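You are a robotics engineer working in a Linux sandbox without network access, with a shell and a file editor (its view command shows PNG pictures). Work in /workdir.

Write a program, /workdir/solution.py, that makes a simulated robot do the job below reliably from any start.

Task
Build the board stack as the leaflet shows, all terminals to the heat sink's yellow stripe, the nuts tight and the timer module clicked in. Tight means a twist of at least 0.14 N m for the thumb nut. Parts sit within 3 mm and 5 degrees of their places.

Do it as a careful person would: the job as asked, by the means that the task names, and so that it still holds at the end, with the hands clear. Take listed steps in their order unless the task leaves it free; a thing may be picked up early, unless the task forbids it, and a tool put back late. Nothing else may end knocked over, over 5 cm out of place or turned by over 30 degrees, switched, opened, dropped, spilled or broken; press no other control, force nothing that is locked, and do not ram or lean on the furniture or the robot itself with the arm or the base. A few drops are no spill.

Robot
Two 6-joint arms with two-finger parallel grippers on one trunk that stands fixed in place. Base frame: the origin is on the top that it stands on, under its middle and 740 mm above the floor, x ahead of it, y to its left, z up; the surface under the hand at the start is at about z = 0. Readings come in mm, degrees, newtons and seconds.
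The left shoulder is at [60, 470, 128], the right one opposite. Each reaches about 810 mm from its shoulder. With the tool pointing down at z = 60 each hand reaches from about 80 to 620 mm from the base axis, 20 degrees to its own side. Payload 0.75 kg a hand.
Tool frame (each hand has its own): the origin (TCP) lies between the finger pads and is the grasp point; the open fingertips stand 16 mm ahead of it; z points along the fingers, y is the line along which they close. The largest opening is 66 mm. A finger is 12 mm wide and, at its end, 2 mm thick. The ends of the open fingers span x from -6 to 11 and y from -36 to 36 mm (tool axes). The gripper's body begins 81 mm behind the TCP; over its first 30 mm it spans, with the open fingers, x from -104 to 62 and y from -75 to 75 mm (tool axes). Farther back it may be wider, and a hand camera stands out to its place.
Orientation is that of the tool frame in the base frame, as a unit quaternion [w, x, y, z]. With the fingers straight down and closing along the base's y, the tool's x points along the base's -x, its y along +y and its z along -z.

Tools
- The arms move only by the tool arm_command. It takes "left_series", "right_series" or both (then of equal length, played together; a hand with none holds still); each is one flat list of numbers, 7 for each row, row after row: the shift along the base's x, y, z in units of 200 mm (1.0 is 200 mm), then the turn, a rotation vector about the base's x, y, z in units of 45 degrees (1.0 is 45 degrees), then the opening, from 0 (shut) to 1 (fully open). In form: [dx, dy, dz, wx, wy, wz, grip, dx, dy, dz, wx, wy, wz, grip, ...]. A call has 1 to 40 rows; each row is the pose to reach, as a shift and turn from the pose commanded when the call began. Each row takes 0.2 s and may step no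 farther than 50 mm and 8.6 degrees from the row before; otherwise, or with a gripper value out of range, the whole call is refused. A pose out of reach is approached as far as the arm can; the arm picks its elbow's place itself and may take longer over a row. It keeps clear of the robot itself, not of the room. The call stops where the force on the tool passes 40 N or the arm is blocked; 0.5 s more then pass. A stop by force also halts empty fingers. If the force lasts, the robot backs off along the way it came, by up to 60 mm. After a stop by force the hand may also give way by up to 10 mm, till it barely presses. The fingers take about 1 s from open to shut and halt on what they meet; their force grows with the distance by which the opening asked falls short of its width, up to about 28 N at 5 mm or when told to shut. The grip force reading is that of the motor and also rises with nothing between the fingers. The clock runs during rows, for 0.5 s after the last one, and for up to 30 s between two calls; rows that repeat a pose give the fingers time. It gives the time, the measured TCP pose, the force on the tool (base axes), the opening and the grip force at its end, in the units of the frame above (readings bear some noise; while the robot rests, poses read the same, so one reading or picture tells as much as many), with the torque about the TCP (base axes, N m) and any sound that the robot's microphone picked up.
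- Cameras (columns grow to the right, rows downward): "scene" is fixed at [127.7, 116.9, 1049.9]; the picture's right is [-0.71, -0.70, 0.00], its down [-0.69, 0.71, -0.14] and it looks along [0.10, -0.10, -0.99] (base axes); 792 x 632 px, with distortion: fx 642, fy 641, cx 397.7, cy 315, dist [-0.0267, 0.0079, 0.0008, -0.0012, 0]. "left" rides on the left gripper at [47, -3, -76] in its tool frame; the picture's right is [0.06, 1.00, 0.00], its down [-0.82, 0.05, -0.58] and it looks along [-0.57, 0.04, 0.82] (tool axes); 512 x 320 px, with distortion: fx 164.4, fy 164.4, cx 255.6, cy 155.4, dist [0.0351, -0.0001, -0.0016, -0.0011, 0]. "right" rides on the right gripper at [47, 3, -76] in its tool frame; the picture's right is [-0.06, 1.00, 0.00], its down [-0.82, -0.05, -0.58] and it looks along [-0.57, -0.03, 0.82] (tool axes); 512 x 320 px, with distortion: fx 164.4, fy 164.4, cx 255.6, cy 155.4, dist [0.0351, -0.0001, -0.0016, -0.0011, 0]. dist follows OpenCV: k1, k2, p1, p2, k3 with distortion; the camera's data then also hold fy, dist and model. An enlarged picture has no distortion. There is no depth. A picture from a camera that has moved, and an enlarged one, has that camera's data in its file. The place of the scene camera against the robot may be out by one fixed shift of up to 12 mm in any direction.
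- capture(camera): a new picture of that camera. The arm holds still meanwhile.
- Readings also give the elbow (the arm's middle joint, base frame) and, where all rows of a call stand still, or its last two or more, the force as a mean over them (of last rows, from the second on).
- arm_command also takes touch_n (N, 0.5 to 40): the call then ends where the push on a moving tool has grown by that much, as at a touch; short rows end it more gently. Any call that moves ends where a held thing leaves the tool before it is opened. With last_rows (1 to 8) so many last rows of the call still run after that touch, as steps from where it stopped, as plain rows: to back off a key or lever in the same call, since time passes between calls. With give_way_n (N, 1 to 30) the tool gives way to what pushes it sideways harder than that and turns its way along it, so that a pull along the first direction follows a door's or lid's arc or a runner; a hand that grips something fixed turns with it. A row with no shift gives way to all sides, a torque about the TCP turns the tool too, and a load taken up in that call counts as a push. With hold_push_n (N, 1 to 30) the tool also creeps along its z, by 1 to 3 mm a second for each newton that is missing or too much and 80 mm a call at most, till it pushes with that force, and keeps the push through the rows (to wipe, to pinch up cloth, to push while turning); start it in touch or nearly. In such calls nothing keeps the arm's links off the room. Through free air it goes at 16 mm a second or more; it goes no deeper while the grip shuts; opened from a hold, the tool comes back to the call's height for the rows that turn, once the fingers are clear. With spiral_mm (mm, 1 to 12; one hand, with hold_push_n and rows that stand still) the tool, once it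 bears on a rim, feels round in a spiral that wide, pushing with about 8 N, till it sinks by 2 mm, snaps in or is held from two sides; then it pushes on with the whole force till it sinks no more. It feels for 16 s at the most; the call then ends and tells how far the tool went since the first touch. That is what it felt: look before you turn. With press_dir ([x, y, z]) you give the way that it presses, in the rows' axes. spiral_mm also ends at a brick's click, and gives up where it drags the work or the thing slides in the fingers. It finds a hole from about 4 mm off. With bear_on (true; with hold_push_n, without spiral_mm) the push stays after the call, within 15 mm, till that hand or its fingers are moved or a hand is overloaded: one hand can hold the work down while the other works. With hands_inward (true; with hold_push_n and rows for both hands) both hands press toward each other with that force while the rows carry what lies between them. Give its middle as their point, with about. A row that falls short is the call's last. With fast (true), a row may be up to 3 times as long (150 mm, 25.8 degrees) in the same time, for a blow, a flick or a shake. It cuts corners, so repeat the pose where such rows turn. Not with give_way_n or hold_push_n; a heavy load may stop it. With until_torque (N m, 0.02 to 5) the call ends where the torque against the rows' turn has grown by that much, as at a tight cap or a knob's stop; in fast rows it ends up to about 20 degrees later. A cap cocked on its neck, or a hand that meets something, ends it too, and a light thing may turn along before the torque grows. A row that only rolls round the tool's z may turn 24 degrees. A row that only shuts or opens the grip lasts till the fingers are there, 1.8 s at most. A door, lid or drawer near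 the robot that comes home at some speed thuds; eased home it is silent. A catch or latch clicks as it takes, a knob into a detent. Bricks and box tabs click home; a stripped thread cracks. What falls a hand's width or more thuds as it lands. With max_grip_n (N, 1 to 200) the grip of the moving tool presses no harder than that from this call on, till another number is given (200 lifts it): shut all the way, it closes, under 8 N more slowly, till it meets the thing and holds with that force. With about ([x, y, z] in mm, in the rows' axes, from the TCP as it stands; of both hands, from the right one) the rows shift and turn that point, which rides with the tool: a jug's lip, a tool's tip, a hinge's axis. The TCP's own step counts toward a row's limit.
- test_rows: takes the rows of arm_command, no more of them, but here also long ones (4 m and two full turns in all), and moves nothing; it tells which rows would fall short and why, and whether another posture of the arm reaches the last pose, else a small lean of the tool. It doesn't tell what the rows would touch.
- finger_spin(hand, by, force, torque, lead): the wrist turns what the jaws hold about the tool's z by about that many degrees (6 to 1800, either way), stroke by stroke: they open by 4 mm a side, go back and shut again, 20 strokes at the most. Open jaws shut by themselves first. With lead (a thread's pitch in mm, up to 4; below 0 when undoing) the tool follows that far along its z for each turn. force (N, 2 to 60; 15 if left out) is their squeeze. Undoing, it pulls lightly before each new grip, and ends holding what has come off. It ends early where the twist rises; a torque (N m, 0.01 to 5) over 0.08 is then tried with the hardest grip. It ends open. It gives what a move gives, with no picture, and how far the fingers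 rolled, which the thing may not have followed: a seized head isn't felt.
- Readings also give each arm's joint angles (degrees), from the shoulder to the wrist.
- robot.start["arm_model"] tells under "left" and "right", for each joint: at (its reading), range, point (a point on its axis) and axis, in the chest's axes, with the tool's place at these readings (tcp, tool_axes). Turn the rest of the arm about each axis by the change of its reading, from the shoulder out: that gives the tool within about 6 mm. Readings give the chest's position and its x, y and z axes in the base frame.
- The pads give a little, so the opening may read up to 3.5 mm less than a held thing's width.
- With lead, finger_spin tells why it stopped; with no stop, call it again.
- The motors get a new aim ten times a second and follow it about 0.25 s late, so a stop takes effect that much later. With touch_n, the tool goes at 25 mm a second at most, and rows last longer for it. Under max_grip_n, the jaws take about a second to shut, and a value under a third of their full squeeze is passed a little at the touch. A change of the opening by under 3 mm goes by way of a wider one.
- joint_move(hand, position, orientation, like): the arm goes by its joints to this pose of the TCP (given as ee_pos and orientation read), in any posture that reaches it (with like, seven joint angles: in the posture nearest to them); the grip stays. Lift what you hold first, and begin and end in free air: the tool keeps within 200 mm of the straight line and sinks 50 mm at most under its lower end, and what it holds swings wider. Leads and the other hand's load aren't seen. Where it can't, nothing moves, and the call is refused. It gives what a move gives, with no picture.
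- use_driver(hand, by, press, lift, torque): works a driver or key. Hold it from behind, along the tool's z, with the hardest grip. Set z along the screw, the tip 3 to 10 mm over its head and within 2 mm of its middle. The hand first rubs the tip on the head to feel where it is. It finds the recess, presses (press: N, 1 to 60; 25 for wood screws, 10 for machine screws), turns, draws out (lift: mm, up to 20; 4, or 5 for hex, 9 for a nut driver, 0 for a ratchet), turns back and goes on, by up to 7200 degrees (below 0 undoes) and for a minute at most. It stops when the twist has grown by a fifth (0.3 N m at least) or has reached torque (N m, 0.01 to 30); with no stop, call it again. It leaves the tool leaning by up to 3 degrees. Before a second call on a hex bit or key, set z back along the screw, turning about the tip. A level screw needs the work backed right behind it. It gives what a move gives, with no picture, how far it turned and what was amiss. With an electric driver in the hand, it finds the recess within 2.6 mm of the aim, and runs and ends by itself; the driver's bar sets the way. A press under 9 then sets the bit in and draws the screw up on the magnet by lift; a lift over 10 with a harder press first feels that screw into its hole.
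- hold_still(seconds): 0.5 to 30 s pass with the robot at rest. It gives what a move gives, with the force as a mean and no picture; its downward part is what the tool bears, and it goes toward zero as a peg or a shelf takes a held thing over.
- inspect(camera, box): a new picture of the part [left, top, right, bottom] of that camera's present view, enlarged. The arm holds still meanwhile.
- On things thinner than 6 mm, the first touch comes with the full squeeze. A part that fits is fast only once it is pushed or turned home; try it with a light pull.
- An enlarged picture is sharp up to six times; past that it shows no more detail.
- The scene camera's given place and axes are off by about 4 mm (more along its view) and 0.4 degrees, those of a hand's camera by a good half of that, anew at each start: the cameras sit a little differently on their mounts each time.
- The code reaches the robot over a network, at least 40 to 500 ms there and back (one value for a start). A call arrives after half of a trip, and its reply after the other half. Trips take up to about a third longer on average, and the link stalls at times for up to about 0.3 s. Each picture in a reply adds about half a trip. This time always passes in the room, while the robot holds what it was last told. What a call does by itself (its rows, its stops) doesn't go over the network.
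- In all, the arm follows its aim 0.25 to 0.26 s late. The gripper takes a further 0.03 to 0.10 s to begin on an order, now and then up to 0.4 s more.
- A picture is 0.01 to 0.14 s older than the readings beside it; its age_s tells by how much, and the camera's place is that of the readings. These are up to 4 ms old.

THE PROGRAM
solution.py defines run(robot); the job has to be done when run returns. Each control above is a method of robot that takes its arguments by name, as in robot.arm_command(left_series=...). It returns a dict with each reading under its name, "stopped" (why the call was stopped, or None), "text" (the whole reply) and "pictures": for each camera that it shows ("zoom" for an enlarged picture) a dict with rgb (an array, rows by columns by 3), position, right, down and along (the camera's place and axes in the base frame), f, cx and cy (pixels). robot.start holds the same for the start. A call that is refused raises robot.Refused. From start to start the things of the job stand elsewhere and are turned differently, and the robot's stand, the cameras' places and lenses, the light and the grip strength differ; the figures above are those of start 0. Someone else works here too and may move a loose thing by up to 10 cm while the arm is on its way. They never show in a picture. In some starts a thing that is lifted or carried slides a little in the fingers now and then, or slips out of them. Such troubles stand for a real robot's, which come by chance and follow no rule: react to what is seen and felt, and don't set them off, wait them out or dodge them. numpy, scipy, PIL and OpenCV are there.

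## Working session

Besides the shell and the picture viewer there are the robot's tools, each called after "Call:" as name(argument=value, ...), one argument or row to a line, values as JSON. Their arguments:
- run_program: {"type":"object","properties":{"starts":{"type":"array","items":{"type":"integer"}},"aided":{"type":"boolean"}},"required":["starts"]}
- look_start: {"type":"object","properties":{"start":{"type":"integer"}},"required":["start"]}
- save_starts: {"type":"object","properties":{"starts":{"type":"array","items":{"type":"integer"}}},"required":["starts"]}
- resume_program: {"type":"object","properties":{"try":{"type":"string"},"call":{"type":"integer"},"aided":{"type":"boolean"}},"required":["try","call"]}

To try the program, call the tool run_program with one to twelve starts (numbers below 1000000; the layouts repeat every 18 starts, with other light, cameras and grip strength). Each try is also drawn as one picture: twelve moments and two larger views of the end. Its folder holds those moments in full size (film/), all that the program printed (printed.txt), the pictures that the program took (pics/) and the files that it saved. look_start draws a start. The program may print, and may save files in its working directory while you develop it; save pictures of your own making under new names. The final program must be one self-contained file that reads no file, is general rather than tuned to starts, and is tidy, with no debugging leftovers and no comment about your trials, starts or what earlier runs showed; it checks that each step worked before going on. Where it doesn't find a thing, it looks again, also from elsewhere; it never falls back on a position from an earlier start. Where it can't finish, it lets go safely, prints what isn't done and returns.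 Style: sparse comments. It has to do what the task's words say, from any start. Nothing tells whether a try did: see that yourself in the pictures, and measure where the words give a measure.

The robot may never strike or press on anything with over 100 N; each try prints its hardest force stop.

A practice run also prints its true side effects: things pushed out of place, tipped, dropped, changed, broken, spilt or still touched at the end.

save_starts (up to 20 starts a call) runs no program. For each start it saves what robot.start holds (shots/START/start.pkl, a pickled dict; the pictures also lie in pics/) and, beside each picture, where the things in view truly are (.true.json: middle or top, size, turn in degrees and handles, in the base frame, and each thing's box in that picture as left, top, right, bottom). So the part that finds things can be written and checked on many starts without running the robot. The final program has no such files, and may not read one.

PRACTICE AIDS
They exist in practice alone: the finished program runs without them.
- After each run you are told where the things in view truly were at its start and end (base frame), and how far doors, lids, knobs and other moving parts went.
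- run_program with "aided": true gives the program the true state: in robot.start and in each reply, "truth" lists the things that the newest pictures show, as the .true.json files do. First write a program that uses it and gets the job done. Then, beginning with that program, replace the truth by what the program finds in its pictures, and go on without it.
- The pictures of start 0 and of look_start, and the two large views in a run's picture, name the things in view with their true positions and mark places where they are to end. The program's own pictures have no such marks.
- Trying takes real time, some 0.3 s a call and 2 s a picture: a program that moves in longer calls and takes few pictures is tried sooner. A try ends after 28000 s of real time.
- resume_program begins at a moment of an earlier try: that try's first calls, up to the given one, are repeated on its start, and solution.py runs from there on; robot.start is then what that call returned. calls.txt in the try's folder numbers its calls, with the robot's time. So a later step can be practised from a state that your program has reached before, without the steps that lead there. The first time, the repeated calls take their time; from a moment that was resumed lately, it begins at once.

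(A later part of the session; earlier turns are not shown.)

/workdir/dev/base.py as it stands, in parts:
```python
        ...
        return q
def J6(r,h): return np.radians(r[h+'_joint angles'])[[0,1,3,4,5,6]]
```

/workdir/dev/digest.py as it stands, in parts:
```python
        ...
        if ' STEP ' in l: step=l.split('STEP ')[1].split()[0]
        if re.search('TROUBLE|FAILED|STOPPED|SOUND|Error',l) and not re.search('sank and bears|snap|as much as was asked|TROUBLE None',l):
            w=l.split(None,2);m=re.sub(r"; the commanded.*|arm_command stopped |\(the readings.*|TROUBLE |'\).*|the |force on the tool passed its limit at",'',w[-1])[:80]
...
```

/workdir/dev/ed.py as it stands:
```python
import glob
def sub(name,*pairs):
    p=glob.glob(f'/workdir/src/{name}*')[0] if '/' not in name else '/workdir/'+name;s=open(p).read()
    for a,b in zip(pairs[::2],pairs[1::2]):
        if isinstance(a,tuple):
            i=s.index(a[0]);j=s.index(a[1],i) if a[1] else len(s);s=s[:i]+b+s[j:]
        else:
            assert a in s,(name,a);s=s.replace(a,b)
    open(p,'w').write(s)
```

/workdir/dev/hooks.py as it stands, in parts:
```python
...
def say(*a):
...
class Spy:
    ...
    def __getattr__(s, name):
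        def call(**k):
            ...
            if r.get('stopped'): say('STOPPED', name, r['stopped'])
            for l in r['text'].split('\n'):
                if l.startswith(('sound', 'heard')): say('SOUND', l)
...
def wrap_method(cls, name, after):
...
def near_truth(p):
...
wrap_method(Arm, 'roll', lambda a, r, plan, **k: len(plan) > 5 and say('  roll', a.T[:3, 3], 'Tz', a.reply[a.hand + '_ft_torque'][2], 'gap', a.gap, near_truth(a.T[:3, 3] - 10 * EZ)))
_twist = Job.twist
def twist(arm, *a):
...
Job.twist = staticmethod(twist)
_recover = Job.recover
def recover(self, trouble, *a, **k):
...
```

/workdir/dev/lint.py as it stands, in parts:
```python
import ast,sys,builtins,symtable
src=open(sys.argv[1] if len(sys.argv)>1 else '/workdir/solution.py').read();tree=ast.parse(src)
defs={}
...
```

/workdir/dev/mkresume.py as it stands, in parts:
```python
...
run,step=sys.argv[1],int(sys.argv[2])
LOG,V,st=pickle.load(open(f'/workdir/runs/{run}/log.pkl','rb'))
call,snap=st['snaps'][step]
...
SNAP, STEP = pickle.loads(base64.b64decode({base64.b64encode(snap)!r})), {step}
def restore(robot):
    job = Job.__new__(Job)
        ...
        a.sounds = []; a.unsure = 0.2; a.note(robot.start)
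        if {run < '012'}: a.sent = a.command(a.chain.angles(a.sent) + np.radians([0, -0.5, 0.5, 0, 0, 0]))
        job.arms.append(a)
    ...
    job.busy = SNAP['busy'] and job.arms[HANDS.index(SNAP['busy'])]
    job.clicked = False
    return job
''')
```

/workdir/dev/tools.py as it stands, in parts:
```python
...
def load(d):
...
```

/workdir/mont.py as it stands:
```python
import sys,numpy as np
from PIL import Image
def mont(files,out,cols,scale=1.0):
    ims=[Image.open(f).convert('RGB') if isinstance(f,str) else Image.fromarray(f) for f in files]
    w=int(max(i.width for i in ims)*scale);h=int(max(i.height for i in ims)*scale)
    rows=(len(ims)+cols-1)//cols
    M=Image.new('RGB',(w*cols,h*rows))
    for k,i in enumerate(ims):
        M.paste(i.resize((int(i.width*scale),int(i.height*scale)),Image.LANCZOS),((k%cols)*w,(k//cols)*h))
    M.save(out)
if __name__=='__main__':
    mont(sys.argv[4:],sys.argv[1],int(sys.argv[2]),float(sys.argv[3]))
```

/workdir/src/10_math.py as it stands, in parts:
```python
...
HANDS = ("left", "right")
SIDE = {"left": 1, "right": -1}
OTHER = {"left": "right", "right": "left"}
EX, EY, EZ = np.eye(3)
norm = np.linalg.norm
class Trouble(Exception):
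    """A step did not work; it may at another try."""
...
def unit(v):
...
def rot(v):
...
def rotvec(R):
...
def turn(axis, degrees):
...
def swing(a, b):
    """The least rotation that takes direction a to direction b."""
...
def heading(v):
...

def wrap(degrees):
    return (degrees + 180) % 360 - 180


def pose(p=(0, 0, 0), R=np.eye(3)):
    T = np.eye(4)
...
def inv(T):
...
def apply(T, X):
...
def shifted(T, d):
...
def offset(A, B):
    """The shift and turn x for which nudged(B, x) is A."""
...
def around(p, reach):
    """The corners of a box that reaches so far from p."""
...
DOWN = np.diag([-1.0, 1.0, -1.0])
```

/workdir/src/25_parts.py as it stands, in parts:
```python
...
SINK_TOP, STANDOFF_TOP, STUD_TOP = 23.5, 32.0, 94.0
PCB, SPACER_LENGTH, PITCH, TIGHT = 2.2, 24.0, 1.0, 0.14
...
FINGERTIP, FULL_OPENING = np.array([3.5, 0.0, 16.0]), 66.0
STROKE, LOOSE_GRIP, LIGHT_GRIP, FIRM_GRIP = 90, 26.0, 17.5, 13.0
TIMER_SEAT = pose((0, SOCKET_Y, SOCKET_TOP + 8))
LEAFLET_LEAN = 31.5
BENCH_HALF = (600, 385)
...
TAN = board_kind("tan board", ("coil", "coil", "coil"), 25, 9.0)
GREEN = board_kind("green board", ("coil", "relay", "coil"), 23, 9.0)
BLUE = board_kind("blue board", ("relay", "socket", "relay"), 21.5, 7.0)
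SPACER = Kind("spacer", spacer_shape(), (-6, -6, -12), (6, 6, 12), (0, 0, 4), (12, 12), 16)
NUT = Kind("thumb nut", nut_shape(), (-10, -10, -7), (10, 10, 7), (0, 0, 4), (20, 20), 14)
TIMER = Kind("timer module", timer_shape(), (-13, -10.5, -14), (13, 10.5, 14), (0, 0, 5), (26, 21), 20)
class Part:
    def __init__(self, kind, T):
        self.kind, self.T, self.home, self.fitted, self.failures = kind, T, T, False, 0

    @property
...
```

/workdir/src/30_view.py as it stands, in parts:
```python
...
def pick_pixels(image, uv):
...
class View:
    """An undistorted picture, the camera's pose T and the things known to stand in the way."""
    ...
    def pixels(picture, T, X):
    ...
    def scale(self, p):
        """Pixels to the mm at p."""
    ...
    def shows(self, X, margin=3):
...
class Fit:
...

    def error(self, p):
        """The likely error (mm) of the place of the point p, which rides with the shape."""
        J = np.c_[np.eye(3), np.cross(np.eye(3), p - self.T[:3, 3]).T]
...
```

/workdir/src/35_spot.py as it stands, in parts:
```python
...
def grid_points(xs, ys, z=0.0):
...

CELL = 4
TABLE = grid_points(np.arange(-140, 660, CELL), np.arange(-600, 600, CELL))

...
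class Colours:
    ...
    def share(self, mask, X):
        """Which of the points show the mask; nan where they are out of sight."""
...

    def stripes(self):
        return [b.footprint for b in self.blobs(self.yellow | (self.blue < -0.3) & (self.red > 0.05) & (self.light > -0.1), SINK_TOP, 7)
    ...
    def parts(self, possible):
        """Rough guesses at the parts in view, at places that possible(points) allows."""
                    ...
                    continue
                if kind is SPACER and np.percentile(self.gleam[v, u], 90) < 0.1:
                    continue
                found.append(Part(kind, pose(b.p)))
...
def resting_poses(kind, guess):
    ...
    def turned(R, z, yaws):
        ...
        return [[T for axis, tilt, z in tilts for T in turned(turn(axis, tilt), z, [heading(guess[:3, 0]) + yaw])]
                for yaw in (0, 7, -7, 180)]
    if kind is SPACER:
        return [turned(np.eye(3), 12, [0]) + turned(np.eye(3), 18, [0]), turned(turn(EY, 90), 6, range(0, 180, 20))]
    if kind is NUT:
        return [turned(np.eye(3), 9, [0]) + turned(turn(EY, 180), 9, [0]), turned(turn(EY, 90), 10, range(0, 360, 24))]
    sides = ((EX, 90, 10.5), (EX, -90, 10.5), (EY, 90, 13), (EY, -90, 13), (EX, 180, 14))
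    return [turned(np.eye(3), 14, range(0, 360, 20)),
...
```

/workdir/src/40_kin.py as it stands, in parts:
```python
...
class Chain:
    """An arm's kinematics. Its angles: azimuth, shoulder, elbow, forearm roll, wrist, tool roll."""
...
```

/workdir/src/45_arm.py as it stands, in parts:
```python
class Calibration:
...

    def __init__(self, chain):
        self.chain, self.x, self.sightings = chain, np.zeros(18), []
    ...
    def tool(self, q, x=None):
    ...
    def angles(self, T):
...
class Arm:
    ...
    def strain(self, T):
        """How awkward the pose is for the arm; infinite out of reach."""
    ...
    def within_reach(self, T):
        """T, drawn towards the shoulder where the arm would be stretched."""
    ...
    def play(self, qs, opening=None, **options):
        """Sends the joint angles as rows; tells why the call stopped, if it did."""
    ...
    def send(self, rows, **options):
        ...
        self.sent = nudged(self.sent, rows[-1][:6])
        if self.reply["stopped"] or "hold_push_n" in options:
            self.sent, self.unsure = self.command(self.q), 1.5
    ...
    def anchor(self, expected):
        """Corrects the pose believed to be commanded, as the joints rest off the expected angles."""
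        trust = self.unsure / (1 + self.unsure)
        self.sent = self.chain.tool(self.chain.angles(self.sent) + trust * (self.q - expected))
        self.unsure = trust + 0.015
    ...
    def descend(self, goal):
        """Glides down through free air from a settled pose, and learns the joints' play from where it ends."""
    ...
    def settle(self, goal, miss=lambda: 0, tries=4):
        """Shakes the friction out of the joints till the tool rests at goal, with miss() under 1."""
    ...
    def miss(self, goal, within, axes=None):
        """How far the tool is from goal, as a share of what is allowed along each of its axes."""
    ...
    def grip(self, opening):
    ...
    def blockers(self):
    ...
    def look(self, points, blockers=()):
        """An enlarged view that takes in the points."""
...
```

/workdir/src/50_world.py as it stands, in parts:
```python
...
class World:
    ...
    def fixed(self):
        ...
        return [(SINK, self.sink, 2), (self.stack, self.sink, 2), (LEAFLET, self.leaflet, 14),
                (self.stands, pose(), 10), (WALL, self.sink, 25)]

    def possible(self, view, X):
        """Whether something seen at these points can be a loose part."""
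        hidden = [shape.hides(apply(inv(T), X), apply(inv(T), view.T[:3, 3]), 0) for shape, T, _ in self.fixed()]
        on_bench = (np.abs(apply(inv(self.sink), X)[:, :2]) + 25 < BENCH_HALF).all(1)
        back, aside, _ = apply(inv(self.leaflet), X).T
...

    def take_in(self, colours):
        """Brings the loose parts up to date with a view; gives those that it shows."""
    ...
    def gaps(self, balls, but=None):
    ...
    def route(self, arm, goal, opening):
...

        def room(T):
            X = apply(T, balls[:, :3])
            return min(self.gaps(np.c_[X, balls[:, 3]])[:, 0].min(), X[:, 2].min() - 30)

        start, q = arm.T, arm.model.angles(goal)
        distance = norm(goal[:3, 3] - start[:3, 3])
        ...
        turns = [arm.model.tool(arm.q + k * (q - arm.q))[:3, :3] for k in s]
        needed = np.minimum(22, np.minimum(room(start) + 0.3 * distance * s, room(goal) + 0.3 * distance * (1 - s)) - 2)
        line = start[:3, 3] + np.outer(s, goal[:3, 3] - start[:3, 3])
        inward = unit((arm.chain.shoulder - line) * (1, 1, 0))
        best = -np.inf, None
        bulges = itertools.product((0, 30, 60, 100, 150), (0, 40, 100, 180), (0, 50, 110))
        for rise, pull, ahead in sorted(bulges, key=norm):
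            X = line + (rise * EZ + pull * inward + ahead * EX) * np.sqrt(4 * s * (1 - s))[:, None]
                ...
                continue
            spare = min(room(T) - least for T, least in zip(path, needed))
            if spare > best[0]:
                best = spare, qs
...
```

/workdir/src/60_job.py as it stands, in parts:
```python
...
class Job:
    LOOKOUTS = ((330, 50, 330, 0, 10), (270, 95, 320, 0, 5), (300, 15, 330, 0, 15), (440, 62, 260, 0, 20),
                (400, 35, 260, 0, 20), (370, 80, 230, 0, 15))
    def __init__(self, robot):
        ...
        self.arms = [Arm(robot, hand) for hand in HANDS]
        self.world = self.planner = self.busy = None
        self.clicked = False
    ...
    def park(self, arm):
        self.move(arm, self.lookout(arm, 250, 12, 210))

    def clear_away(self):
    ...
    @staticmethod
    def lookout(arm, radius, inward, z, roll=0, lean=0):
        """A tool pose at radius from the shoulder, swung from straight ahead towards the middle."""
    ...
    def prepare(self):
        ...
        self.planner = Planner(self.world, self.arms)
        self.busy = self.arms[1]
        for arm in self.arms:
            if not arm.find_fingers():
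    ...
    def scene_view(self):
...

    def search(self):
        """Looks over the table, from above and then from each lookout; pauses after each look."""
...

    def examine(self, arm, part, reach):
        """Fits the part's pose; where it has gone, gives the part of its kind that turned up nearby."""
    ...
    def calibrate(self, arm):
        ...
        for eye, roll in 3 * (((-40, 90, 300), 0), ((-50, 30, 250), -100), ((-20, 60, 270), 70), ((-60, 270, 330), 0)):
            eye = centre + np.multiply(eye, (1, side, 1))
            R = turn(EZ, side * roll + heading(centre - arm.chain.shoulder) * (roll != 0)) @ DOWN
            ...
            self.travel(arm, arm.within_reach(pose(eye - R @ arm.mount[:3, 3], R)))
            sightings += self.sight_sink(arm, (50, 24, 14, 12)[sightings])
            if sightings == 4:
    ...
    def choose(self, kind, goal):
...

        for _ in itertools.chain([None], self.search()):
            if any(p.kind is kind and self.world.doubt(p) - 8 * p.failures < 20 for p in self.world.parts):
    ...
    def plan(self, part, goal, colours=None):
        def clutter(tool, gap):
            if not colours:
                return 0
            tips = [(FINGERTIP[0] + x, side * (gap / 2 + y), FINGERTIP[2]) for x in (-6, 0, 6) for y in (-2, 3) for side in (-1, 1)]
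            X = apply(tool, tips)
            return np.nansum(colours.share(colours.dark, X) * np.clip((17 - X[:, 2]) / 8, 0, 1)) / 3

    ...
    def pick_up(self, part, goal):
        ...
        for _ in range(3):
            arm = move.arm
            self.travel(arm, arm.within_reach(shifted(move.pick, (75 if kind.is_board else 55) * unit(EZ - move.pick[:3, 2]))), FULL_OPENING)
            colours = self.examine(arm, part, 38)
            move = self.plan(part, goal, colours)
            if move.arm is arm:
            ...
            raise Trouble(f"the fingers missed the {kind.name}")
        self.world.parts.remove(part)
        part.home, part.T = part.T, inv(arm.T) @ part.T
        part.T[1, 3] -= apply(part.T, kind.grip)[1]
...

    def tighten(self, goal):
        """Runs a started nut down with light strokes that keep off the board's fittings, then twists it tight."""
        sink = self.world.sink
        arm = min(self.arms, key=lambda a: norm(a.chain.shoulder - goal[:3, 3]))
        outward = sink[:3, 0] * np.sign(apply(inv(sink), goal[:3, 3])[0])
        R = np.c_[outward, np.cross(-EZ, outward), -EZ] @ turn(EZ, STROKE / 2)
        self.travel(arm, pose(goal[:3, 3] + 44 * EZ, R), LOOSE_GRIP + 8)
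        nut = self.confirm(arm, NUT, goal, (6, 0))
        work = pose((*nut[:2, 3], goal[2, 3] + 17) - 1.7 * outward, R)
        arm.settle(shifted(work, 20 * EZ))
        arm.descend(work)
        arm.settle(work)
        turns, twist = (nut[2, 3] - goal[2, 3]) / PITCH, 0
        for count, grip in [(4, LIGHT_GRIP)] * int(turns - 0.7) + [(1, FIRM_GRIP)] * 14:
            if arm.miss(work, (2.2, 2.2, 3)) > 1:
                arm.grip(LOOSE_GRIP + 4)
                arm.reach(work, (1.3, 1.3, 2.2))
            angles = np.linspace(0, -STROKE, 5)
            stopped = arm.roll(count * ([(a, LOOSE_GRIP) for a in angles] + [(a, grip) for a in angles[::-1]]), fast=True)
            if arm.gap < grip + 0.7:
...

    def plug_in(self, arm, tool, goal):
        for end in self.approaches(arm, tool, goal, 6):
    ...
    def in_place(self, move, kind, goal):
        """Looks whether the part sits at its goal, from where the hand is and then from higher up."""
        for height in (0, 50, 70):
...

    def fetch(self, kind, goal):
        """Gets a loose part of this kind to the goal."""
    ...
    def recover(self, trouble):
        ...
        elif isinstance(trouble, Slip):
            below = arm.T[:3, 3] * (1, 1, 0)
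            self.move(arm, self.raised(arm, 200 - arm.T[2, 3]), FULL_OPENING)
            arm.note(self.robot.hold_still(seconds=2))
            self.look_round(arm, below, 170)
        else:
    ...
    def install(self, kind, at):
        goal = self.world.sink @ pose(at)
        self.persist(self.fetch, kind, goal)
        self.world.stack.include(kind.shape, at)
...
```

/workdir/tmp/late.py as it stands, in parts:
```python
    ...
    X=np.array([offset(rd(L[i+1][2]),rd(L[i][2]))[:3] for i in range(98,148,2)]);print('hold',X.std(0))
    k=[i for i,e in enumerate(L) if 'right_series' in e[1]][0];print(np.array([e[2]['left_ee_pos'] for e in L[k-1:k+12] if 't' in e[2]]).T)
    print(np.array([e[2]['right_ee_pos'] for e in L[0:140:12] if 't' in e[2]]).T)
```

```bash
cd /workdir && cat > tmp/tq.py <<'E'
import sys; sys.path.insert(0,'dev')
from tools import *
for run in ['022_start0','022_start2','022_start5','022_start6','022_start8','022_start9']:
    LOG,_,_=pickle.load(open(f'runs/{run}/log.pkl','rb'))
    out=[];last=None;lastyaw=None
    for i,(n,k,r) in enumerate(LOG):
        if n!='arm_command' or not k.get('fast'): continue
        h='left' if 'left_series' in k else 'right'
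        R=np.array(k[h+'_series']).reshape(-1,7)
        if len(R) not in(10,40) or np.abs(R[:,:3]).max()>0: continue
        p=np.array(r[h+'_ee_pos'])
        th=[t for t in r['truth'] if 'nut' in t['name'] and norm(np.array(t['centre'])-p)<40]
        t=min(th,key=lambda t:norm(np.array(t['centre'])-p)) if th else None
        if last is None or i-last>25: out.append('\n  c%d %s'%(i,h[0]))
        last=i
        d='' if not t or lastyaw is None else '%d'%((lastyaw-t['yaw'])%360)
        lastyaw=t and t['yaw']
        out.append(f"{'L' if len(R)==40 else 'f'}{int(round(100*r[h+'_ft_torque'][2]))}/{d}")
    print(run,*out)
E
python3 tmp/tq.py
```

```text
022_start0 
  c349 l L6/ L1/260 L8/323 L1/277 L0/270 f1/78 f4/81 f5/83 f3/81 f5/81 f24/69 
  c398 l L0/69 L5/240 L0/239 L3/310 L2/287 f4/79 f3/81 f0/80 f3/76 f1/83 f-1/81 f9/74 f9/20 f13/0 f10/0 f5/0 f7/1 f-1/4 f-1/0 f10/1 f9/0 f11/0 f6/0 f7/0 f9/0 f9/0 f10/0 f9/0 f9/0 f8/0 f14/0 
  c499 l L0/170 L-2/0 L0/0 L-2/0 L3/0 f3/0 f-3/359 f3/4 f3/8 f-4/2 f-3/1 f-1/2 f2/3 f-2/6 f2/8 f-4/3 f9/1 f-6/3 f8/74
022_start2 
  c293 l L1/ L4/288 L0/270 L4/269 L2/241 f0/78 f2/75 f2/80 f4/73 f7/73 f4/73 f12/79 f17/39 
  c363 l L4/181 L5/236 L4/272 L5/269 f3/79 f6/74 f0/85 f6/79 f-1/84 f4/78 f7/81 f6/79 f7/77 f3/76 f8/55 f6/1 f-6/1 f12/0 f12/0 f11/0 f14/0 
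  c446 r L1/263 L4/282 L3/257 L1/272 L8/299 f5/83 f-2/78 f0/77 f4/90 f3/79 f20/69 
  c511 r L1/11 L-1/289 L1/295 L2/250 L1/298 L1/272 f5/80 f-1/78 f28/76
022_start5 
  c297 l L6/ L3/255 L-1/249 L3/303 L-2/296 f3/83 f2/82 f3/75 f2/85 f5/82 f9/79 f28/46 
  c362 l L1/256 L4/273 L0/244 L1/259 f6/85 f2/79 f3/82 f0/82 f-1/82 f-1/78 f3/83 f3/84 f3/80 f13/73 f27/20 
  c416 r L3/26 L0/256 L4/298 L3/269 L3/242 f0/81 f6/81 f0/78 f-1/78 f2/75 f7/86 f27/49 
  c465 r L5/12 L5/270 L3/277 L5/261 L5/302 L2/279 f3/83 f3/83 f2/78 f17/61
022_start6 
  c299 l L4/ L-1/254 L4/274 L2/254 L4/283 f0/84 f0/81 f2/88 f0/82 f-3/84 f0/81 f1/39 f2/2 
  c374 l L4/106 L6/297 L7/270 L1/249 f6/82 f5/82 f3/77 f4/81 f3/87 f5/81 f6/79 f-1/73 f5/76 f12/80 f28/27 
  c441 l L-15/89 L-14/0 L-12/0 L-12/0 L-17/0 f-14/0 f-8/0 f-17/6 f-13/10 f-17/3 f-16/8 f-32/10 f-10/79 f-2/2 f-4/1 f-1/2 f-8/3 f-7/2 f-6/2
022_start8 
  c310 l L4/ L6/287 L2/264 L3/270 L4/301 f3/78 f1/75 f3/84 f4/78 f3/78 f7/82 f14/53 f20/2 
  c386 l L7/251 L8/272 L2/267 L6/270 L5/270 f7/83 f4/85 f2/85 f6/75 f1/82 f4/82 f13/62 f18/1 f22/2 
  c487 r L3/73 L6/313 L3/268 L4/290 L0/269 f7/81 f5/83 f4/77 f6/86 f7/78 f31/67
022_start9 
  c288 l L2/ L5/271 L1/268 L2/270 L-1/272 f1/80 f3/84 f2/83 f5/83 f2/80 f10/83 f5/21 f5/1 f3/0 f2/0 f0/2 f6/0 f9/0 f7/0 f2/1 f10/0 f5/0 f10/0 f10/0 f9/0 f10/0 f4/0 f7/1 f7/0 f9/0 f9/0 f10/0 f8/0 f7/0 f10/0 f8/0 f10/0 f10/0 f14/1 f15/1 f6/1 f6/0 f13/0 f13/0 f13/0 f14/0 f16/1 f13/1 f14/0 f17/0 f19/1 f16/1 f17/0 f19/1 f16/1 f17/0 f16/1 f24/1 f22/0 f24/1 f20/0 f21/1 f24/1 
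  c705 l L7/110 L1/282 L2/260 L3/277 f4/81 f3/79 f1/86 f7/87 f2/72 f2/78 f2/80 f1/76 f2/89 f24/55 
  c756 r L4/305 L2/270 L-1/270 L0/269 L1/271 f5/84 f3/81 f2/85 f4/79 f2/76 f2/78 f8/57 f1/6 f0/2 f4/1 f5/0 f6/0 f7/1 f10/0 f7/0 f9/0 f6/0 f5/0 f11/0 f9/0 f9/0 f9/0 f9/1 f-1/2 f10/1 f13/0 f11/0 f13/0 f12/1 f13/0 f14/0 f14/1 f14/0 f16/1
```

```bash
cd /workdir && grep -l "until_torque" runs/*/solution.py; cat > tmp/tq2.py <<'E'
import sys,glob,pickle; import numpy as np
for f in sorted(glob.glob('runs/*/solution.py')):
    if 'until_torque' not in open(f).read(): continue
    try: D=pickle.load(open(f.replace('solution.py','log.pkl'),'rb'))
    except Exception as e: print(f,e); continue
    LOG=D[0] if isinstance(D,tuple) else D
    for i,e in enumerate(LOG):
        n,k,r=e[:3]
        if 'until_torque' in k:
            h='left' if 'left_series' in k else 'right'
            R=np.array(k[h+'_series']).reshape(-1,7)
            p=[x for x in LOG[:i] if h+'_ee_pos' in x[2]][-1][2]
            print(f[5:15],i,len(R),(R[-1,5]*45).round(),k['until_torque'],'dt',round(r['t']-p['t'],1),'j6',p[h+'_joint angles'][6],r[h+'_joint angles'][6],'z',p[h+'_ee_pos'][2],r[h+'_ee_pos'][2],'Tz',p[h+'_ft_torque'][2],r[h+'_ft_torque'][2],str(r['stopped'])[:200])
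E
python3 tmp/tq2.py | head -40; grep -h STOPPED runs/022*/say.txt | cut -d' ' -f4- | sed -E 's/[0-9.]+/N/g; s/^.*STOPPED//' | sort | uniq -c | sort -rn | cut -c1-330
```

```text
runs/013_start1/solution.py
013_start1 16 12 -270.0 0.2 dt 3.0 j6 155.4 -112.7 z 117.3 115.6 Tz 0.0 0.01 None
013_start1 22 12 -270.0 0.2 dt 3.0 j6 153.9 -114.0 z 111.9 112.3 Tz 0.06 0.05 None
013_start1 27 12 -270.0 0.2 dt 3.4 j6 96.7 -160.2 z 111.6 110.4 Tz -0.97 -0.04 stopped in row 12 (left hand): the torque grew by the amount asked; the commanded pose is now the measured one
      9  arm_command stopped in row N (left hand): it sank and bears again, or is held from two sides; the commanded pose is now the measured one
      8  arm_command stopped in row N (left hand): the force on the tool changed by as much as was asked; the commanded pose now lies on the row's line, as far along as the tool got
      7  arm_command stopped in row N (right hand): it sank and bears again, or is held from two sides; the commanded pose is now the measured one
      5  arm_command stopped in row N (right hand): the force on the tool passed its limit at N N (the readings are from after the stop); the commanded pose is now the measured one
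      3  arm_command stopped in row N (left hand): the held thing left the tool; the commanded pose is now the measured one
      2 arm_command stopped in row N (right hand): the held thing left the tool; the commanded pose is now the measured one
      2 arm_command stopped in row N (right hand): it sank and bears again, or is held from two sides; the commanded pose is now the measured one
      2 arm_command stopped in row N (left hand): the force on the tool passed its limit at N N (the readings are from after the stop); the commanded pose is now the measured one
```

```bash
cd /workdir && cat > tmp/st.py <<'E'
import sys; sys.path.insert(0,'dev')
from tools import *
for run in ['022_start2','022_start5','022_start6','022_start8','022_start9']:
    LOG,_,_=pickle.load(open(f'runs/{run}/log.pkl','rb'))
    ch={h:Chain(LOG[0][2],h) for h in HANDS}
    def meas(r,h):
        w,x,y,z=r[h+'_orientation'];return pose(r[h+'_ee_pos'],Rotation.from_quat([x,y,z,w]).as_matrix())
    def cmd(T,h):
        q=ch[h].angles(T);u,f=np.sin([q[1],q[1]+q[2]])
        return ch[h].tool(q-np.radians([0,.37*u+.85*f,.55*f,0,0,0]))
    for i,(n,k,r) in enumerate(LOG):
        if n=='arm_command' and r['stopped']:
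            h='left' if 'left_series' in k else 'right'
            tot=np.zeros(3)
            for j in range(i+1,min(i+60,len(LOG))):
                n2,k2,r2=LOG[j]
                if h+'_series' not in k2: continue
                if r2['stopped'] or 'hold_push_n' in k2: break
                R=np.array(k2[h+'_series']).reshape(-1,7);tot+=R[-1,:3]*200
                if len(R)>=9 and (np.diff(np.sign(np.diff(R[-8:,2])))!=0).sum()>4:
                    true=cmd(meas(r2,h),h)[:3,3]-tot
                    print(run,i,r['stopped'][30:60],'true-meas',(true-meas(r,h)[:3,3]).round(1),'true-belief',(true-cmd(meas(r,h),h)[:3,3]).round(1));break
E
python3 tmp/st.py
```

```text
022_start2 86  it sank and bears again, or i true-meas [ 3.   3.9 15.8] true-belief [0.7 1.1 2.4]
022_start2 170  it sank and bears again, or i true-meas [ 1.3  1.7 14.1] true-belief [-0.4 -0.8 -0.8]
022_start2 256 it sank and bears again, or is true-meas [ 1.  -2.4 13.7] true-belief [-0.4 -0.3 -0.4]
022_start5 147 it sank and bears again, or is true-meas [ 0.3 -2.2 11. ] true-belief [-1.3  0.7 -0.7]
022_start5 265 it sank and bears again, or is true-meas [ 1.1 -1.2 10. ] true-belief [-0.2  1.  -1.9]
022_start6 44 it sank and bears again, or is true-meas [ 2.5 -3.8 12.6] true-belief [ 0.1 -0.8  1.1]
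022_start6 176 it sank and bears again, or is true-meas [ 1.8 -1.3 10.1] true-belief [-0.6  1.   0.3]
022_start6 318  the held thing left the tool; true-meas [ 1.4 -1.1 10.5] true-belief [-0.6  0.7 -0.1]
022_start9 771 : the held thing left the tool true-meas [ 3.5  0.7 12.8] true-belief [ 2.  -1.3  0.2]
022_start9 792 : the held thing left the tool true-meas [ 2.1  0.2 13.9] true-belief [ 0.6 -1.7  1.3]
```

```bash
cd /workdir && cp -r src tmp/src_022 && cat > tmp/e1.py <<'E'
import sys; sys.path.insert(0,'dev')
from ed import sub
sub('10','OTHER = {"left": "right", "right": "left"}\n','','''def wrap(degrees):
    return (degrees + 180) % 360 - 180


''','')
sub('30',('\n    def error(self, p):',None),'\n')
sub('45','''        if self.reply["stopped"] or "hold_push_n" in options:''','''        if self.reply["stopped"] or "hold_push_n" in options or any("out of reach" in key for key in self.reply):''',
'''        trust = self.unsure / (1 + self.unsure)
''','''        trust = 1 if np.abs(self.q - expected).max() > np.radians(2.5) else self.unsure / (1 + self.unsure)
''')
sub('25','''        self.kind, self.T, self.home, self.fitted, self.failures = kind, T, T, False, 0
''','''        self.kind, self.T, self.home = kind, T, T
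        self.fitted, self.failures, self.bad_holds = False, 0, []
''','STROKE, LOOSE_GRIP, LIGHT_GRIP, FIRM_GRIP = 90, 26.0, 17.5, 13.0\n','')
sub('50','(self.stands, pose(), 10)','(self.stands, pose(), 45)',
('        def room(T):','        start, q = arm.T'),'''        def room(T):
            X = apply(T, balls[:, :3])
            return np.array([self.gaps(np.c_[X, balls[:, 3]])[:, 0].min(), X[:, 2].min()])

''',
('        needed = np.minimum(22','        line = start'),'''        growth = distance * np.array([0.3, 1.0])
        needed = np.minimum((22, 64), np.minimum(room(start) + np.outer(s, growth), room(goal) + np.outer(1 - s, growth)) - 2)
''',
'''        bulges = itertools.product((0, 30, 60, 100, 150), (0, 40, 100, 180), (0, 50, 110))
''','''        least_rise = min(norm((goal - start)[:2, 3]) / 4, 35)
        bulges = itertools.product(least_rise + np.array([0, 30, 70, 120]), (0, 40, 100, 180), (0, 50, 110))
''','''            spare = min(room(T) - least for T, least in zip(path, needed))
''','''            spare = np.min([room(T) for T in path] - needed)
''')
sub('35','''                if kind is SPACER and np.percentile(self.gleam[v, u], 90) < 0.1:
''','''                if kind is SPACER and (np.percentile(self.gleam[v, u], 90) < 0.1 or self.on_colour(b)):
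''','''    def stripes(self):''','''    def on_colour(self, blob):
        """Whether the blob is ringed by strong colour, as print on a thing is."""
        reach = (blob.length / 2 + 2) * self.view.scale(blob.p)
        ring = blob.pixels.mean(0) + [[turn(EZ, a)[:2, 0] * reach for a in range(0, 360, 15)]]
        return (pick_pixels(np.hypot(self.red, self.blue), ring) > 0.2).mean() > 0.6

    def stripes(self):''',
'''turned(turn(EY, 180), 9, [0]), turned(turn(EY, 90), 10, range(0, 360, 24))]''','''turned(turn(EY, 180), 9, [0]),
                [T for tilt in (50, 90) for T in turned(turn(EY, tilt), 10, range(0, 360, 24))]]''',
'''                for yaw in (0, 7, -7, 180)]
''','''                for yaw in (0, 7, -7, 180)] + [
            [T for axis, tilt in ((EX, 30), (EY, 15), (EY, 25), (EX + EY, 15), (EX - EY, 15)) for s in (-1, 1)
             for T in turned(turn(axis, s * tilt), 28, [heading(guess[:3, 0])])]]
''')
sub('60',('    LOOKOUTS =','    def __init__'),'',
'self.world = self.planner = self.busy = None','self.world = self.planner = self.busy = self.focus = self.sweep = None',
'''        self.move(arm, self.lookout(arm, 250, 12, 210))
''','''        R = turn(EZ, -12 * SIDE[arm.hand])
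        self.move(arm, pose(arm.chain.shoulder * (1, 1, 0) + R @ (250, 0, 210), R @ DOWN))
''',
('    def lookout(','    # -----'),'''    def aimed(arm, eye, target, yaw, share=1.0):
        """The tool's pose with the camera at eye, leant by a share of the way towards the target."""
        R = turn(EZ, yaw) @ DOWN
        R = rot(share * rotvec(swing(R @ unit((-0.17, 0, 1)), unit(target - eye)))) @ R
        return pose(eye - R @ arm.mount[:3, 3], R)

''',
'''        self.busy = self.arms[1]
''','''        self.busy, self.focus = self.arms[1], sink[:3, 3]
''',
('    def search(self):','    def examine('),'''    def vantage(self, p):
        """The arm and its tool's pose for a look down on the table at p."""
        best = 25, None, None
        slants = (0, -0.45, 0.45)
        for x, y, yaw, arm in itertools.product(slants, slants, range(0, 360, 60), self.arms):
            T = self.aimed(arm, p + 380 * unit((x, y, 1)), p, yaw)
            cost = arm.strain(T) + 6 * (x * x + y * y) + (arm is not self.busy) + 0.3 * abs(arm.model.angles(T)[5] - arm.q[5])
            if cost < best[0]:
                best = min(best, (cost + self.world.crowding(T, FULL_OPENING), arm, T), key=lambda option: option[0])
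        if best[1] is None:
            raise Trouble("the place is out of sight")
        return best[1:]

    def search(self):
        """Looks over the bench from above, then patch by patch from near the focus on; pauses after each look."""
        world, last = self.world, self.focus
        for shift in (0, PATCH / 2):
            with contextlib.suppress(Trouble):
                self.clear_away()
            world.take_in(self.scene_view())
            yield
            patches = self.focus + grid_points(*[np.arange(-7, 8) * PATCH + shift] * 2)
            patches = patches[np.any([world.open_table(patches + d) for d in around((0, 0, 0), (60, 60, 0))], 0)]
            while len(patches):
                nearest = np.argmin(norm(patches - self.focus, axis=1) + 0.5 * norm(patches - last, axis=1))
                last, patches = patches[nearest], np.delete(patches, nearest, 0)
                with contextlib.suppress(Trouble):
                    arm, T = self.vantage(last)
                    self.travel(arm, T, FULL_OPENING)
                    self.look_round(arm, last, 0.73 * PATCH)
                yield

''',
('            eye = centre + np.multiply','            sightings += '),'''            yaw = side * roll + heading(centre - arm.chain.shoulder) * (roll != 0)
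            self.travel(arm, arm.within_reach(self.aimed(arm, centre + np.multiply(eye, (1, side, 1)), centre, yaw, 0.7)))
''',
'itertools.chain([None], self.search())','itertools.chain([None], self.sweep)',
('        def clutter(tool, gap):','            tips = [(FINGERTIP'),'''        def clutter(tool, gap):
            cost = sum(14 * np.exp(-np.square(offset(tool, bad) / (30, 30, 30, 0.5, 0.5, 0.5)).sum()) for bad in part.bad_holds)
            if not colours:
                return cost
''','            return np.nansum(colours.share(colours.dark','            return cost + np.nansum(colours.share(colours.dark',
'''        arm = move.arm
        self.travel(arm, shifted(move.pick, 27 * way), opening)
''','''        arm = move.arm
        part.bad_holds.append(move.pick)
        self.travel(arm, shifted(move.pick, 27 * way), opening)
''','''        self.world.parts.remove(part)
        part.home,''','''        part.bad_holds.pop()
        self.world.parts.remove(part)
        part.home,''',
('    def tighten(self, goal):','    def plug_in('),'''    def tighten(self, goal):
        """Runs a started nut down and twists it tight."""
        def cost(wrench):
            poses = [shifted(wrench.at(a), rise * EZ) for a in (-55, 0, 55) for rise in (0, 27)]
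            return (wrench.arm is not self.busy) + max(wrench.arm.strain(T) + self.world.crowding(T, 30) for T in poses)

        wrench = min((Wrench(arm, goal, flip) for arm in self.arms for flip in (0, 180)), key=cost)
        arm, over = wrench.arm, shifted(wrench.at(Wrench.REACH), 27 * EZ)
        self.travel(arm, over, 34)
        nut = self.confirm(arm, NUT, goal, (6, 0))
        wrench.axis[:2, 3] = nut[:2, 3]
        wrench.engage()
        wrench.run_down((nut[2, 3] - goal[2, 3]) / PITCH)
        tight = wrench.make_tight()
        self.let_go(arm, 8, over[2, 3])
        if self.confirm(arm, NUT, goal, (0, 3))[2, 3] > goal[2, 3] + 2.5 or not tight:
            raise Trouble("the thumb nut is not tight")

''',
('        """Looks whether the part sits at its goal','    def fetch('),'''        """Looks whether the part sits at its goal, from where the hand is and then from elsewhere."""
        arm = move.arm
        for height, roll in ((0, 0), (50, 0), (80, 70), (80, -70)):
            T = arm.within_reach(pose((*move.put[:2, 3], STUD_TOP + height), turn(EZ, roll) @ move.put[:3, :3]))
            with contextlib.suppress(Trouble):
                if height and arm.strain(T) < np.inf:
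                    self.travel(arm, T, FULL_OPENING)
                self.confirm(arm, kind, goal, {NUT: (6,), TIMER: (0, 3)}.get(kind, (0,)))
                return True
        return False

''',
'''            below = arm.T[:3, 3] * (1, 1, 0)
''','''            self.focus, self.sweep = arm.T[:3, 3] * (1, 1, 0), self.search()
''','self.look_round(arm, below, 170)','self.look_round(arm, self.focus, 170)',
'''        goal = self.world.sink @ pose(at)
''','''        goal, self.sweep = self.world.sink @ pose(at), self.search()
''')
sub('50',('        on_bench = (np.abs','    def take_in'),'''        return self.open_table(X) & ~np.any(hidden, 0)

    def open_table(self, X):
        on_bench = (np.abs(apply(inv(self.sink), X)[:, :2]) + 25 < BENCH_HALF).all(1)
        back, aside, _ = apply(inv(self.leaflet), X).T
        return on_bench & ((back < 0) | (np.abs(aside) > 212 + back / 5))

''')
sub('35','CELL = 4\n','CELL, PATCH = 4, 170\n')
open('src/45_arm.py','a').write('''
class Wrench:
    """The fingers round a thumb nut, turning about its stud in strokes that keep off the board's fittings."""

    REACH, LOOSE, LIGHT, FIRM = 45, 26.0, 17.5, 13.0

    def __init__(self, arm, seat, flip):
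        self.arm, self.axis = arm, seat @ pose(17 * EZ, turn(EZ, flip) @ DOWN)

    def at(self, degrees):
        return self.axis @ pose(R=turn(EZ, degrees)) @ pose(-3.2 * EX)

    def sweep(self, plan, **options):
        """Goes by rows of angle and opening; tells why the call stopped, if it did."""
        angles, openings = zip(*plan)
        stopped = self.arm.play([self.arm.model.angles(self.at(a)) for a in angles], openings, fast=True, **options)
        if self.arm.gap < min(openings[-1], self.LIGHT) + 0.7:
            raise Trouble("the fingers lost the thumb nut")
        return stopped

    def engage(self):
        self.arm.settle(shifted(self.at(self.REACH), 20 * EZ))
        self.arm.descend(self.at(self.REACH))
        self.arm.settle(self.at(self.REACH))

    def recentre(self):
        """Sets the fingers anew if they have wandered; tells the angle at which they stand."""
        now = np.clip(heading((inv(self.axis) @ self.arm.T)[:3, 0]), -self.REACH, self.REACH)
        if self.arm.miss(self.at(now), (2.4, 2.4, 3)) > 1:
            self.arm.grip(self.LOOSE + 4)
            self.arm.reach(self.at(now), (1.3, 1.3, 2.2))
        return now

    def run_down(self, turns):
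        """Spins the nut with a light grip, by a little less than so many turns."""
        back = np.linspace(self.REACH, -self.REACH, 5)
        for _ in range(int((turns - 0.3) / 0.85)):
            self.recentre()
            if self.sweep(4 * ([(a, self.LOOSE) for a in back] + [(a, self.LIGHT) for a in -back])):
                break

    def take_hold(self, degrees, opening):
        self.sweep([(a, self.LOOSE) for a in np.linspace(self.recentre(), degrees, 5)[[0, 0, 1, 2, 3, 4]]] + [(degrees, opening)])

    def twist(self):
        """Turns the nut with the firmest grip; gives the twist that it took, less the wrist's friction."""
        self.take_hold(-36, 0)
        readings = []
        for a in range(-32, 1, 4):
            self.sweep([(a, 0)])
            readings.append(self.arm.torque)
        self.sweep([(a, 0) for a in (8, 16, 24, 32)])
        return np.mean(sorted(readings)[-2:]) - 0.03

    def make_tight(self):
        twists = 0
        for _ in range(24):
            self.take_hold(-self.REACH, self.FIRM)
            stroke = [(a, self.FIRM) for a in np.linspace(-self.REACH, self.REACH, 7)[1:]]
            if self.sweep(stroke, until_torque=0.09) or self.arm.torque > 0.12:
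                if self.twist() > TIGHT:
                    return True
                twists += 1
                if twists == 6:
                    break
        return False

''')
sub('dev/hooks.py',('_twist = Job.twist','_recover = Job.recover'),'''_twist = Wrench.twist
def twist(w):
    arm = w.arm; n = len(LOG); r = _twist(w)
    say('  twist', float(r), [x[2][arm.hand + '_ft_torque'][2] for x in LOG[n:]], LOG[-2][2][arm.hand + '_gripper_force'], LOG[-2][2][arm.hand + '_finger_gap'])
    return r
Wrench.twist = twist
wrap_method(Wrench, 'sweep', lambda w, r, plan, **k: len(plan) > 3 and say('  sweep', len(plan), (inv(w.arm.T) @ w.axis)[:3, 3].round(1), int(heading((inv(w.axis) @ w.arm.T)[:3, 0])), 'Tz', w.arm.torque, 'gap', w.arm.gap, near_truth(w.arm.T[:3, 3] - 10 * EZ)))
''',"""            for l in r['text']""","""            if any('out of reach' in key for key in r): say('STOPPED short', [v for key, v in r.items() if 'out of reach' in key])
            for l in r['text']""")
sub('dev/mkresume.py','    job.clicked = False\n','    job.clicked = False; job.focus = w.sink[:3, 3]\n')
sub('dev/digest.py','as much as was asked|','as much as was asked|torque grew|')
E
python3 tmp/e1.py && ./build.sh && python3 dev/lint.py; python3 - <<'E'
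import sys; sys.path.insert(0,'dev')
from tools import *
LOG,_,_=pickle.load(open(f'runs/022_start2/log.pkl','rb'))
for h in HANDS: print(np.degrees(Chain(LOG[0][2],h).limits).T)
E
```

```text
unused globals ['run']
unused attrs []
unknown attrs ['FIRM', 'LIGHT', 'LOOSE', 'REACH']
long lines 20
[[-175.    -92.77   -9.24 -174.96 -105.02 -175.05]
 [ 175.     81.23  166.76  175.04  125.98  174.95]]
[[-174.96  -92.78   -9.23 -175.02 -105.03 -174.95]
 [ 175.04   81.22  166.77  174.98  125.97  175.05]]
```

```bash
cd /workdir && sed -i 's/self\.sweep\b/self.searching/g' src/60_job.py && cat > dev/fake.py <<'E'
from tools import *
import re,base64
KINDS = {k.name: k for k in (TAN, GREEN, BLUE, SPACER, NUT, TIMER)}
def fake(run,step):
    LOG,_,st=pickle.load(open(f'/workdir/runs/{run}/log.pkl','rb'))
    call,snap=st['snaps'][step]
    src=open('/workdir/dev/mkresume.py').read()
    src=src[src.index('def restore'):src.rindex("''')")].replace("{run < '012'}",'False')
    g=dict(globals());g.update(SNAP=pickle.loads(snap),STEP=step);exec(src,g)
    class R: start=[x[2] for x in LOG[:call+1] if 'left_ee_pos' in x[2]][-1]
    return g['restore'](R)
E
cat > tmp/van.py <<'E'
import sys,time; sys.path.insert(0,'dev')
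from fake import *
ims=[]
for run in ['022_start3','022_start8','022_start9','022_start0']:
    job=fake(run,5);w=job.world
    seen=np.zeros(len(TABLE));n=[0,0];t=time.time()
    def travel(arm,T,o=None):
        try: w.route(arm,T,66)
        except Trouble: n[1]+=1;raise
        if job.busy and job.busy is not arm: job.park(job.busy)
        arm.q=arm.model.angles(T);job.busy=arm;arm.gap=66
    def move(arm,T,o=None): w.route(arm,T,66);arm.q=arm.model.angles(T)
    def look(arm,p,reach):
        n[0]+=1
        v=View(arm.lens,arm.T@arm.mount,arm.blockers())
        seen[:]+=v.shows(TABLE+10*EZ)&(norm(TABLE-p,axis=1)<reach)&w.possible(v,TABLE+10*EZ)
    job.travel=travel;job.move=move;job.look_round=look;job.scene_view=lambda:None
    k=[0]
    def ti(c): k[0]+=1
    w.take_in=ti
    for _ in job.search():
        if k[0]==2:break
    print(run,w.sink[:3,3],n,time.time()-t)
    im=np.zeros((len(TABLE),3),np.uint8);im[w.open_table(TABLE)]=(200,0,0);im[seen>0]=(0,160,0);im[seen>1]=(0,230,0)
    ims.append(im.reshape(300,200,3)[::-1].copy())
mont(ims,'tmp/a.png',4,1.2)
E
python3 tmp/van.py; cat tmp/det2.py | head -40
```

```text
022_start3 [195.94 -27.94   0.  ] [32, 1] 5.255114316940308
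022_start8 [305.49 -58.76   0.  ] [33, 0] 4.805224657058716
022_start9 [360.49  -8.74   0.  ] [32, 1] 5.054007053375244
022_start0 [359.3   87.04   0.  ] [32, 1] 4.093372821807861
import sys,time; sys.path.insert(0,'/workdir/dev')
from tools import *
import collections
if not os.path.exists('tmp/views.pkl'):
    D=[]
    for r in sorted(glob.glob('runs/022_*')):
        LOG,V,st=load(r[5:]);S=st['sink'];off=np.r_[S[:2,3]-(np.round((S[:2,3]-(8,40))/50)*50+(8,40)),0]
        calls=sorted({int(l.split()[1][1:]) for l in open(r+'/say.txt') if ' saw' in l});last=[]
        sh=[Chain(LOG[0][2],h).shoulder for h in HANDS]
        for k in calls:
            if k not in V: continue
            v=V[k];key=np.r_[v.T[:3,3],v.at_height(v.size/2,0)]
            if any(norm(key-x)<12 for x in last): continue
            last.append(key)
            D.append((r[9:],k,v.picture,v.m,S,st['leaflet'],sh,[(t['name'],t['centre']+off,t.get('tilt')) for t in LOG[k][2]['truth']]))
        del LOG,V
    pickle.dump(D,open('tmp/views.pkl','wb'))
D=pickle.load(open('tmp/views.pkl','rb'));cnt=collections.Counter();miss=[];extra=[]
def crop(v,p,text):
    uv=v.project(p);s=v.scale(p)*28;g=np.linspace(-s,s,100);im=pick_pixels(v.rgb,np.stack(np.meshgrid(g,g),-1)+uv).copy();cv2.putText(im,text,(1,10),0,0.33,(255,255,0),1,cv2.LINE_AA);return im
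for r,k,pic,m,S,Lf,sh,truth in D:
    w=World(S,sh);w.leaflet=Lf
    for kind,at in steps(): w.stack.include(kind.shape,at)
    v=View(pic,m['T'],[(fingers_shape(m['gap']),m['tool'],0.3)]+[(a,T,0.5) for a,T,_ in w.fixed()[:2]]);c=Colours(v,m['table'])
    P=[p for p in c.parts(lambda X:w.possible(v,X)) if not p.kind.is_board]
    for n,p,tilt in truth:
        if n not in('spacer','thumb nut','timer module'): continue
        mm=[q for q in P if q.kind.name==n and norm(v.at_height(v.project(q.p),p[2])-p)<14]
        for q in mm:P.remove(q)
        if v.shows(around(p,(10,10,5))).all() and w.possible(v,p[None])[0]:
            cnt[n,bool(mm)]+=1
            if not mm: miss.append(crop(v,p,f'{r[5:]} {k} {v.scale(p):.1f}'))
    for q in P: cnt[q.kind.name,'extra']+=1;extra.append(crop(v,q.p,f'{q.kind.name[:2]} {r[5:]} {k}'))
print(len(D),sorted(cnt.items(),key=str))
pad=lambda L:(L+[np.zeros((100,100,3),np.uint8)]*(-len(L)%13))
mont(pad(miss[:39])+pad(extra[:26]),'tmp/a.png',13,1)
```

```bash
cd /workdir && cp tmp/a.png tmp/b.png && python3 tmp/det2.py
```

```text
459 [(('spacer', 'extra'), 58), (('spacer', False), 3), (('spacer', True), 150), (('thumb nut', 'extra'), 4), (('thumb nut', False), 5), (('thumb nut', True), 132), (('timer module', False), 3), (('timer module', True), 31)]
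```

View /workdir/tmp/b.png

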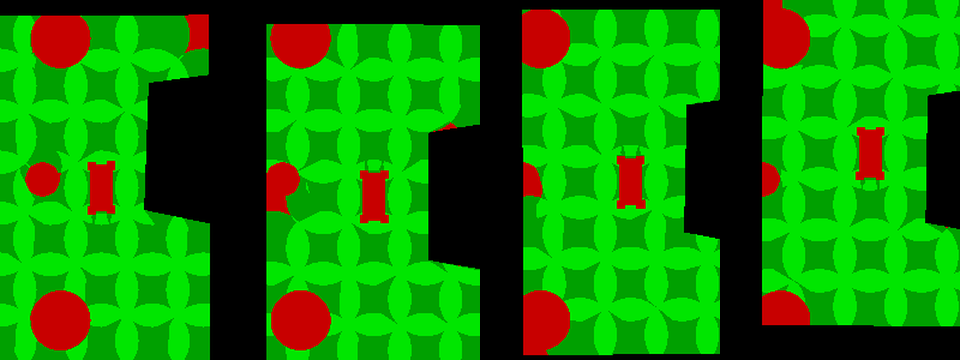

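View /workdir/tmp/a.png

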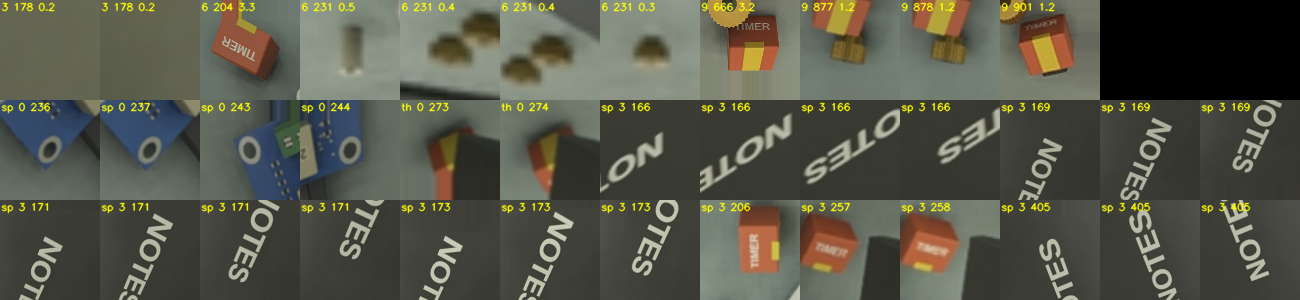

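```bash
cd /workdir && python3 - <<'E'
import sys; sys.path.insert(0,'dev')
from ed import sub
sub('35',('        reach = (blob.length / 2 + 2)','    def stripes'),'''        ways = np.array([turn(EZ, a)[:2, 0] for a in range(0, 360, 15)])
        ring = blob.pixels[(blob.pixels @ ways.T).argmax(0)] + ways * (1 + self.view.scale(blob.p))
        return (pick_pixels(np.hypot(self.red, self.blue), ring[None]) > 0.2).mean() > 0.5

''')
E
python3 tmp/det2.py; sed -n 1,12p dev/world.py; ls runs | grep -E "start(1[0-9]|1|7|3|4)$" | tr '\n' ' '
```

```text
459 [(('spacer', 'extra'), 51), (('spacer', False), 3), (('spacer', True), 150), (('thumb nut', 'extra'), 4), (('thumb nut', False), 5), (('thumb nut', True), 132), (('timer module', False), 3), (('timer module', True), 31)]
import sys; sys.path.insert(0,'/workdir/dev')
from tools import *
ims=[]
for r in sys.argv[3:]:
    LOG,V,st=load(r)
    k=next(i for i,l in enumerate(LOG) if l[0]=='capture');p=straightened(LOG[k][2]['pictures']['scene']);v=View(p,camera_pose(p));im=v.rgb.copy()
    X=apply(st['leaflet'],[(0,-212,0),(0,212,0),(0,212,300),(0,-212,300)])
    cv2.polylines(im,[v.project(X).astype(np.int32)],True,(255,0,0),1);ims.append(im)
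mont(ims,'/workdir/tmp/a.png',int(sys.argv[2]),float(sys.argv[1]))
007_start1 007_start14 007_start3 008_start1 009_start1 010_start1 011_start1 011_start7 012_start1 013_start1 014_start1 015_start1 016_start1 017_start1 018_start10 018_start11 018_start13 018_start14 018_start3 018_start4 019_start3 019_start4 022_start3 022_start4 
```

```bash
cd /workdir && grep -h PREPARED runs/018*/say.txt runs/022*/say.txt | sed -E 's/ +/ /g' | cut -c1-125; python3 dev/world.py 0.55 3 018_start14 022_start3 022_start4 018_start10 018_start11 018_start13 && echo ok
```

```text
 46.5 c30 PREPARED [359.3 87. 0. ] yaw -90.2 tilt 0.0 leaflet [540.5 67.5 0. ] yaw -0.9 tilt 31.5 tan[468. 204.] gre[204. 296
 48.0 c30 PREPARED [353.6 -7. 0. ] yaw -89.6 tilt 0.0 leaflet [525.6 -53. 0. ] yaw 2.0 tilt 31.5 blu[320. 352.] gre[168. 88.]
 41.5 c30 PREPARED [195.9 -27.9 0. ] yaw -89.8 tilt 0.0 leaflet [339.9 110.1 0. ] yaw -2.0 tilt 31.5 tan[236. 288.] gre[ 4. 2
 45.8 c30 PREPARED [206.8 -1.7 0. ] yaw -89.7 tilt 0.0 leaflet [354.8 39.3 0. ] yaw -5.0 tilt 31.5 tan[280. 308.] tim[ 69. -3
 59.6 c30 PREPARED [311.6 42.1 0. ] yaw -89.7 tilt 0.0 leaflet [487.6 22.4 0. ] yaw 0.7 tilt 31.5 blu[264. 276.] tan[392. 304
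 50.8 c30 PREPARED [357. 72. 0.] yaw -90.0 tilt 0.0 leaflet [523. 118. 0.] yaw 0.0 tilt 31.5 gre[240. 320.] tan[408. 248.] bl
 54.9 c30 PREPARED [305.5 -58.8 0. ] yaw -90.1 tilt 0.0 leaflet [479.5 -57.4 0. ] yaw 0.0 tilt 31.5 gre[160. 300.] blu[268. 2
 40.0 c30 PREPARED [360.5 -8.7 0. ] yaw -89.8 tilt 0.0 leaflet [536.5 36.3 0. ] yaw -1.2 tilt 31.5 tan[448. 312.] blu[284. 28Traceback (most recent call last):
  File "/workdir/dev/world.py", line 6, in <module>
    k=next(i for i,l in enumerate(LOG) if l[0]=='capture');p=straightened(LOG[k][2]['pictures']['scene']);v=View(p,camera_pose(p));im=v.rgb.copy()
StopIteration
```

```bash
cd /workdir && python3 dev/world.py 0.7 2 022_start3 022_start4 && echo ok
```

```text
ok
```

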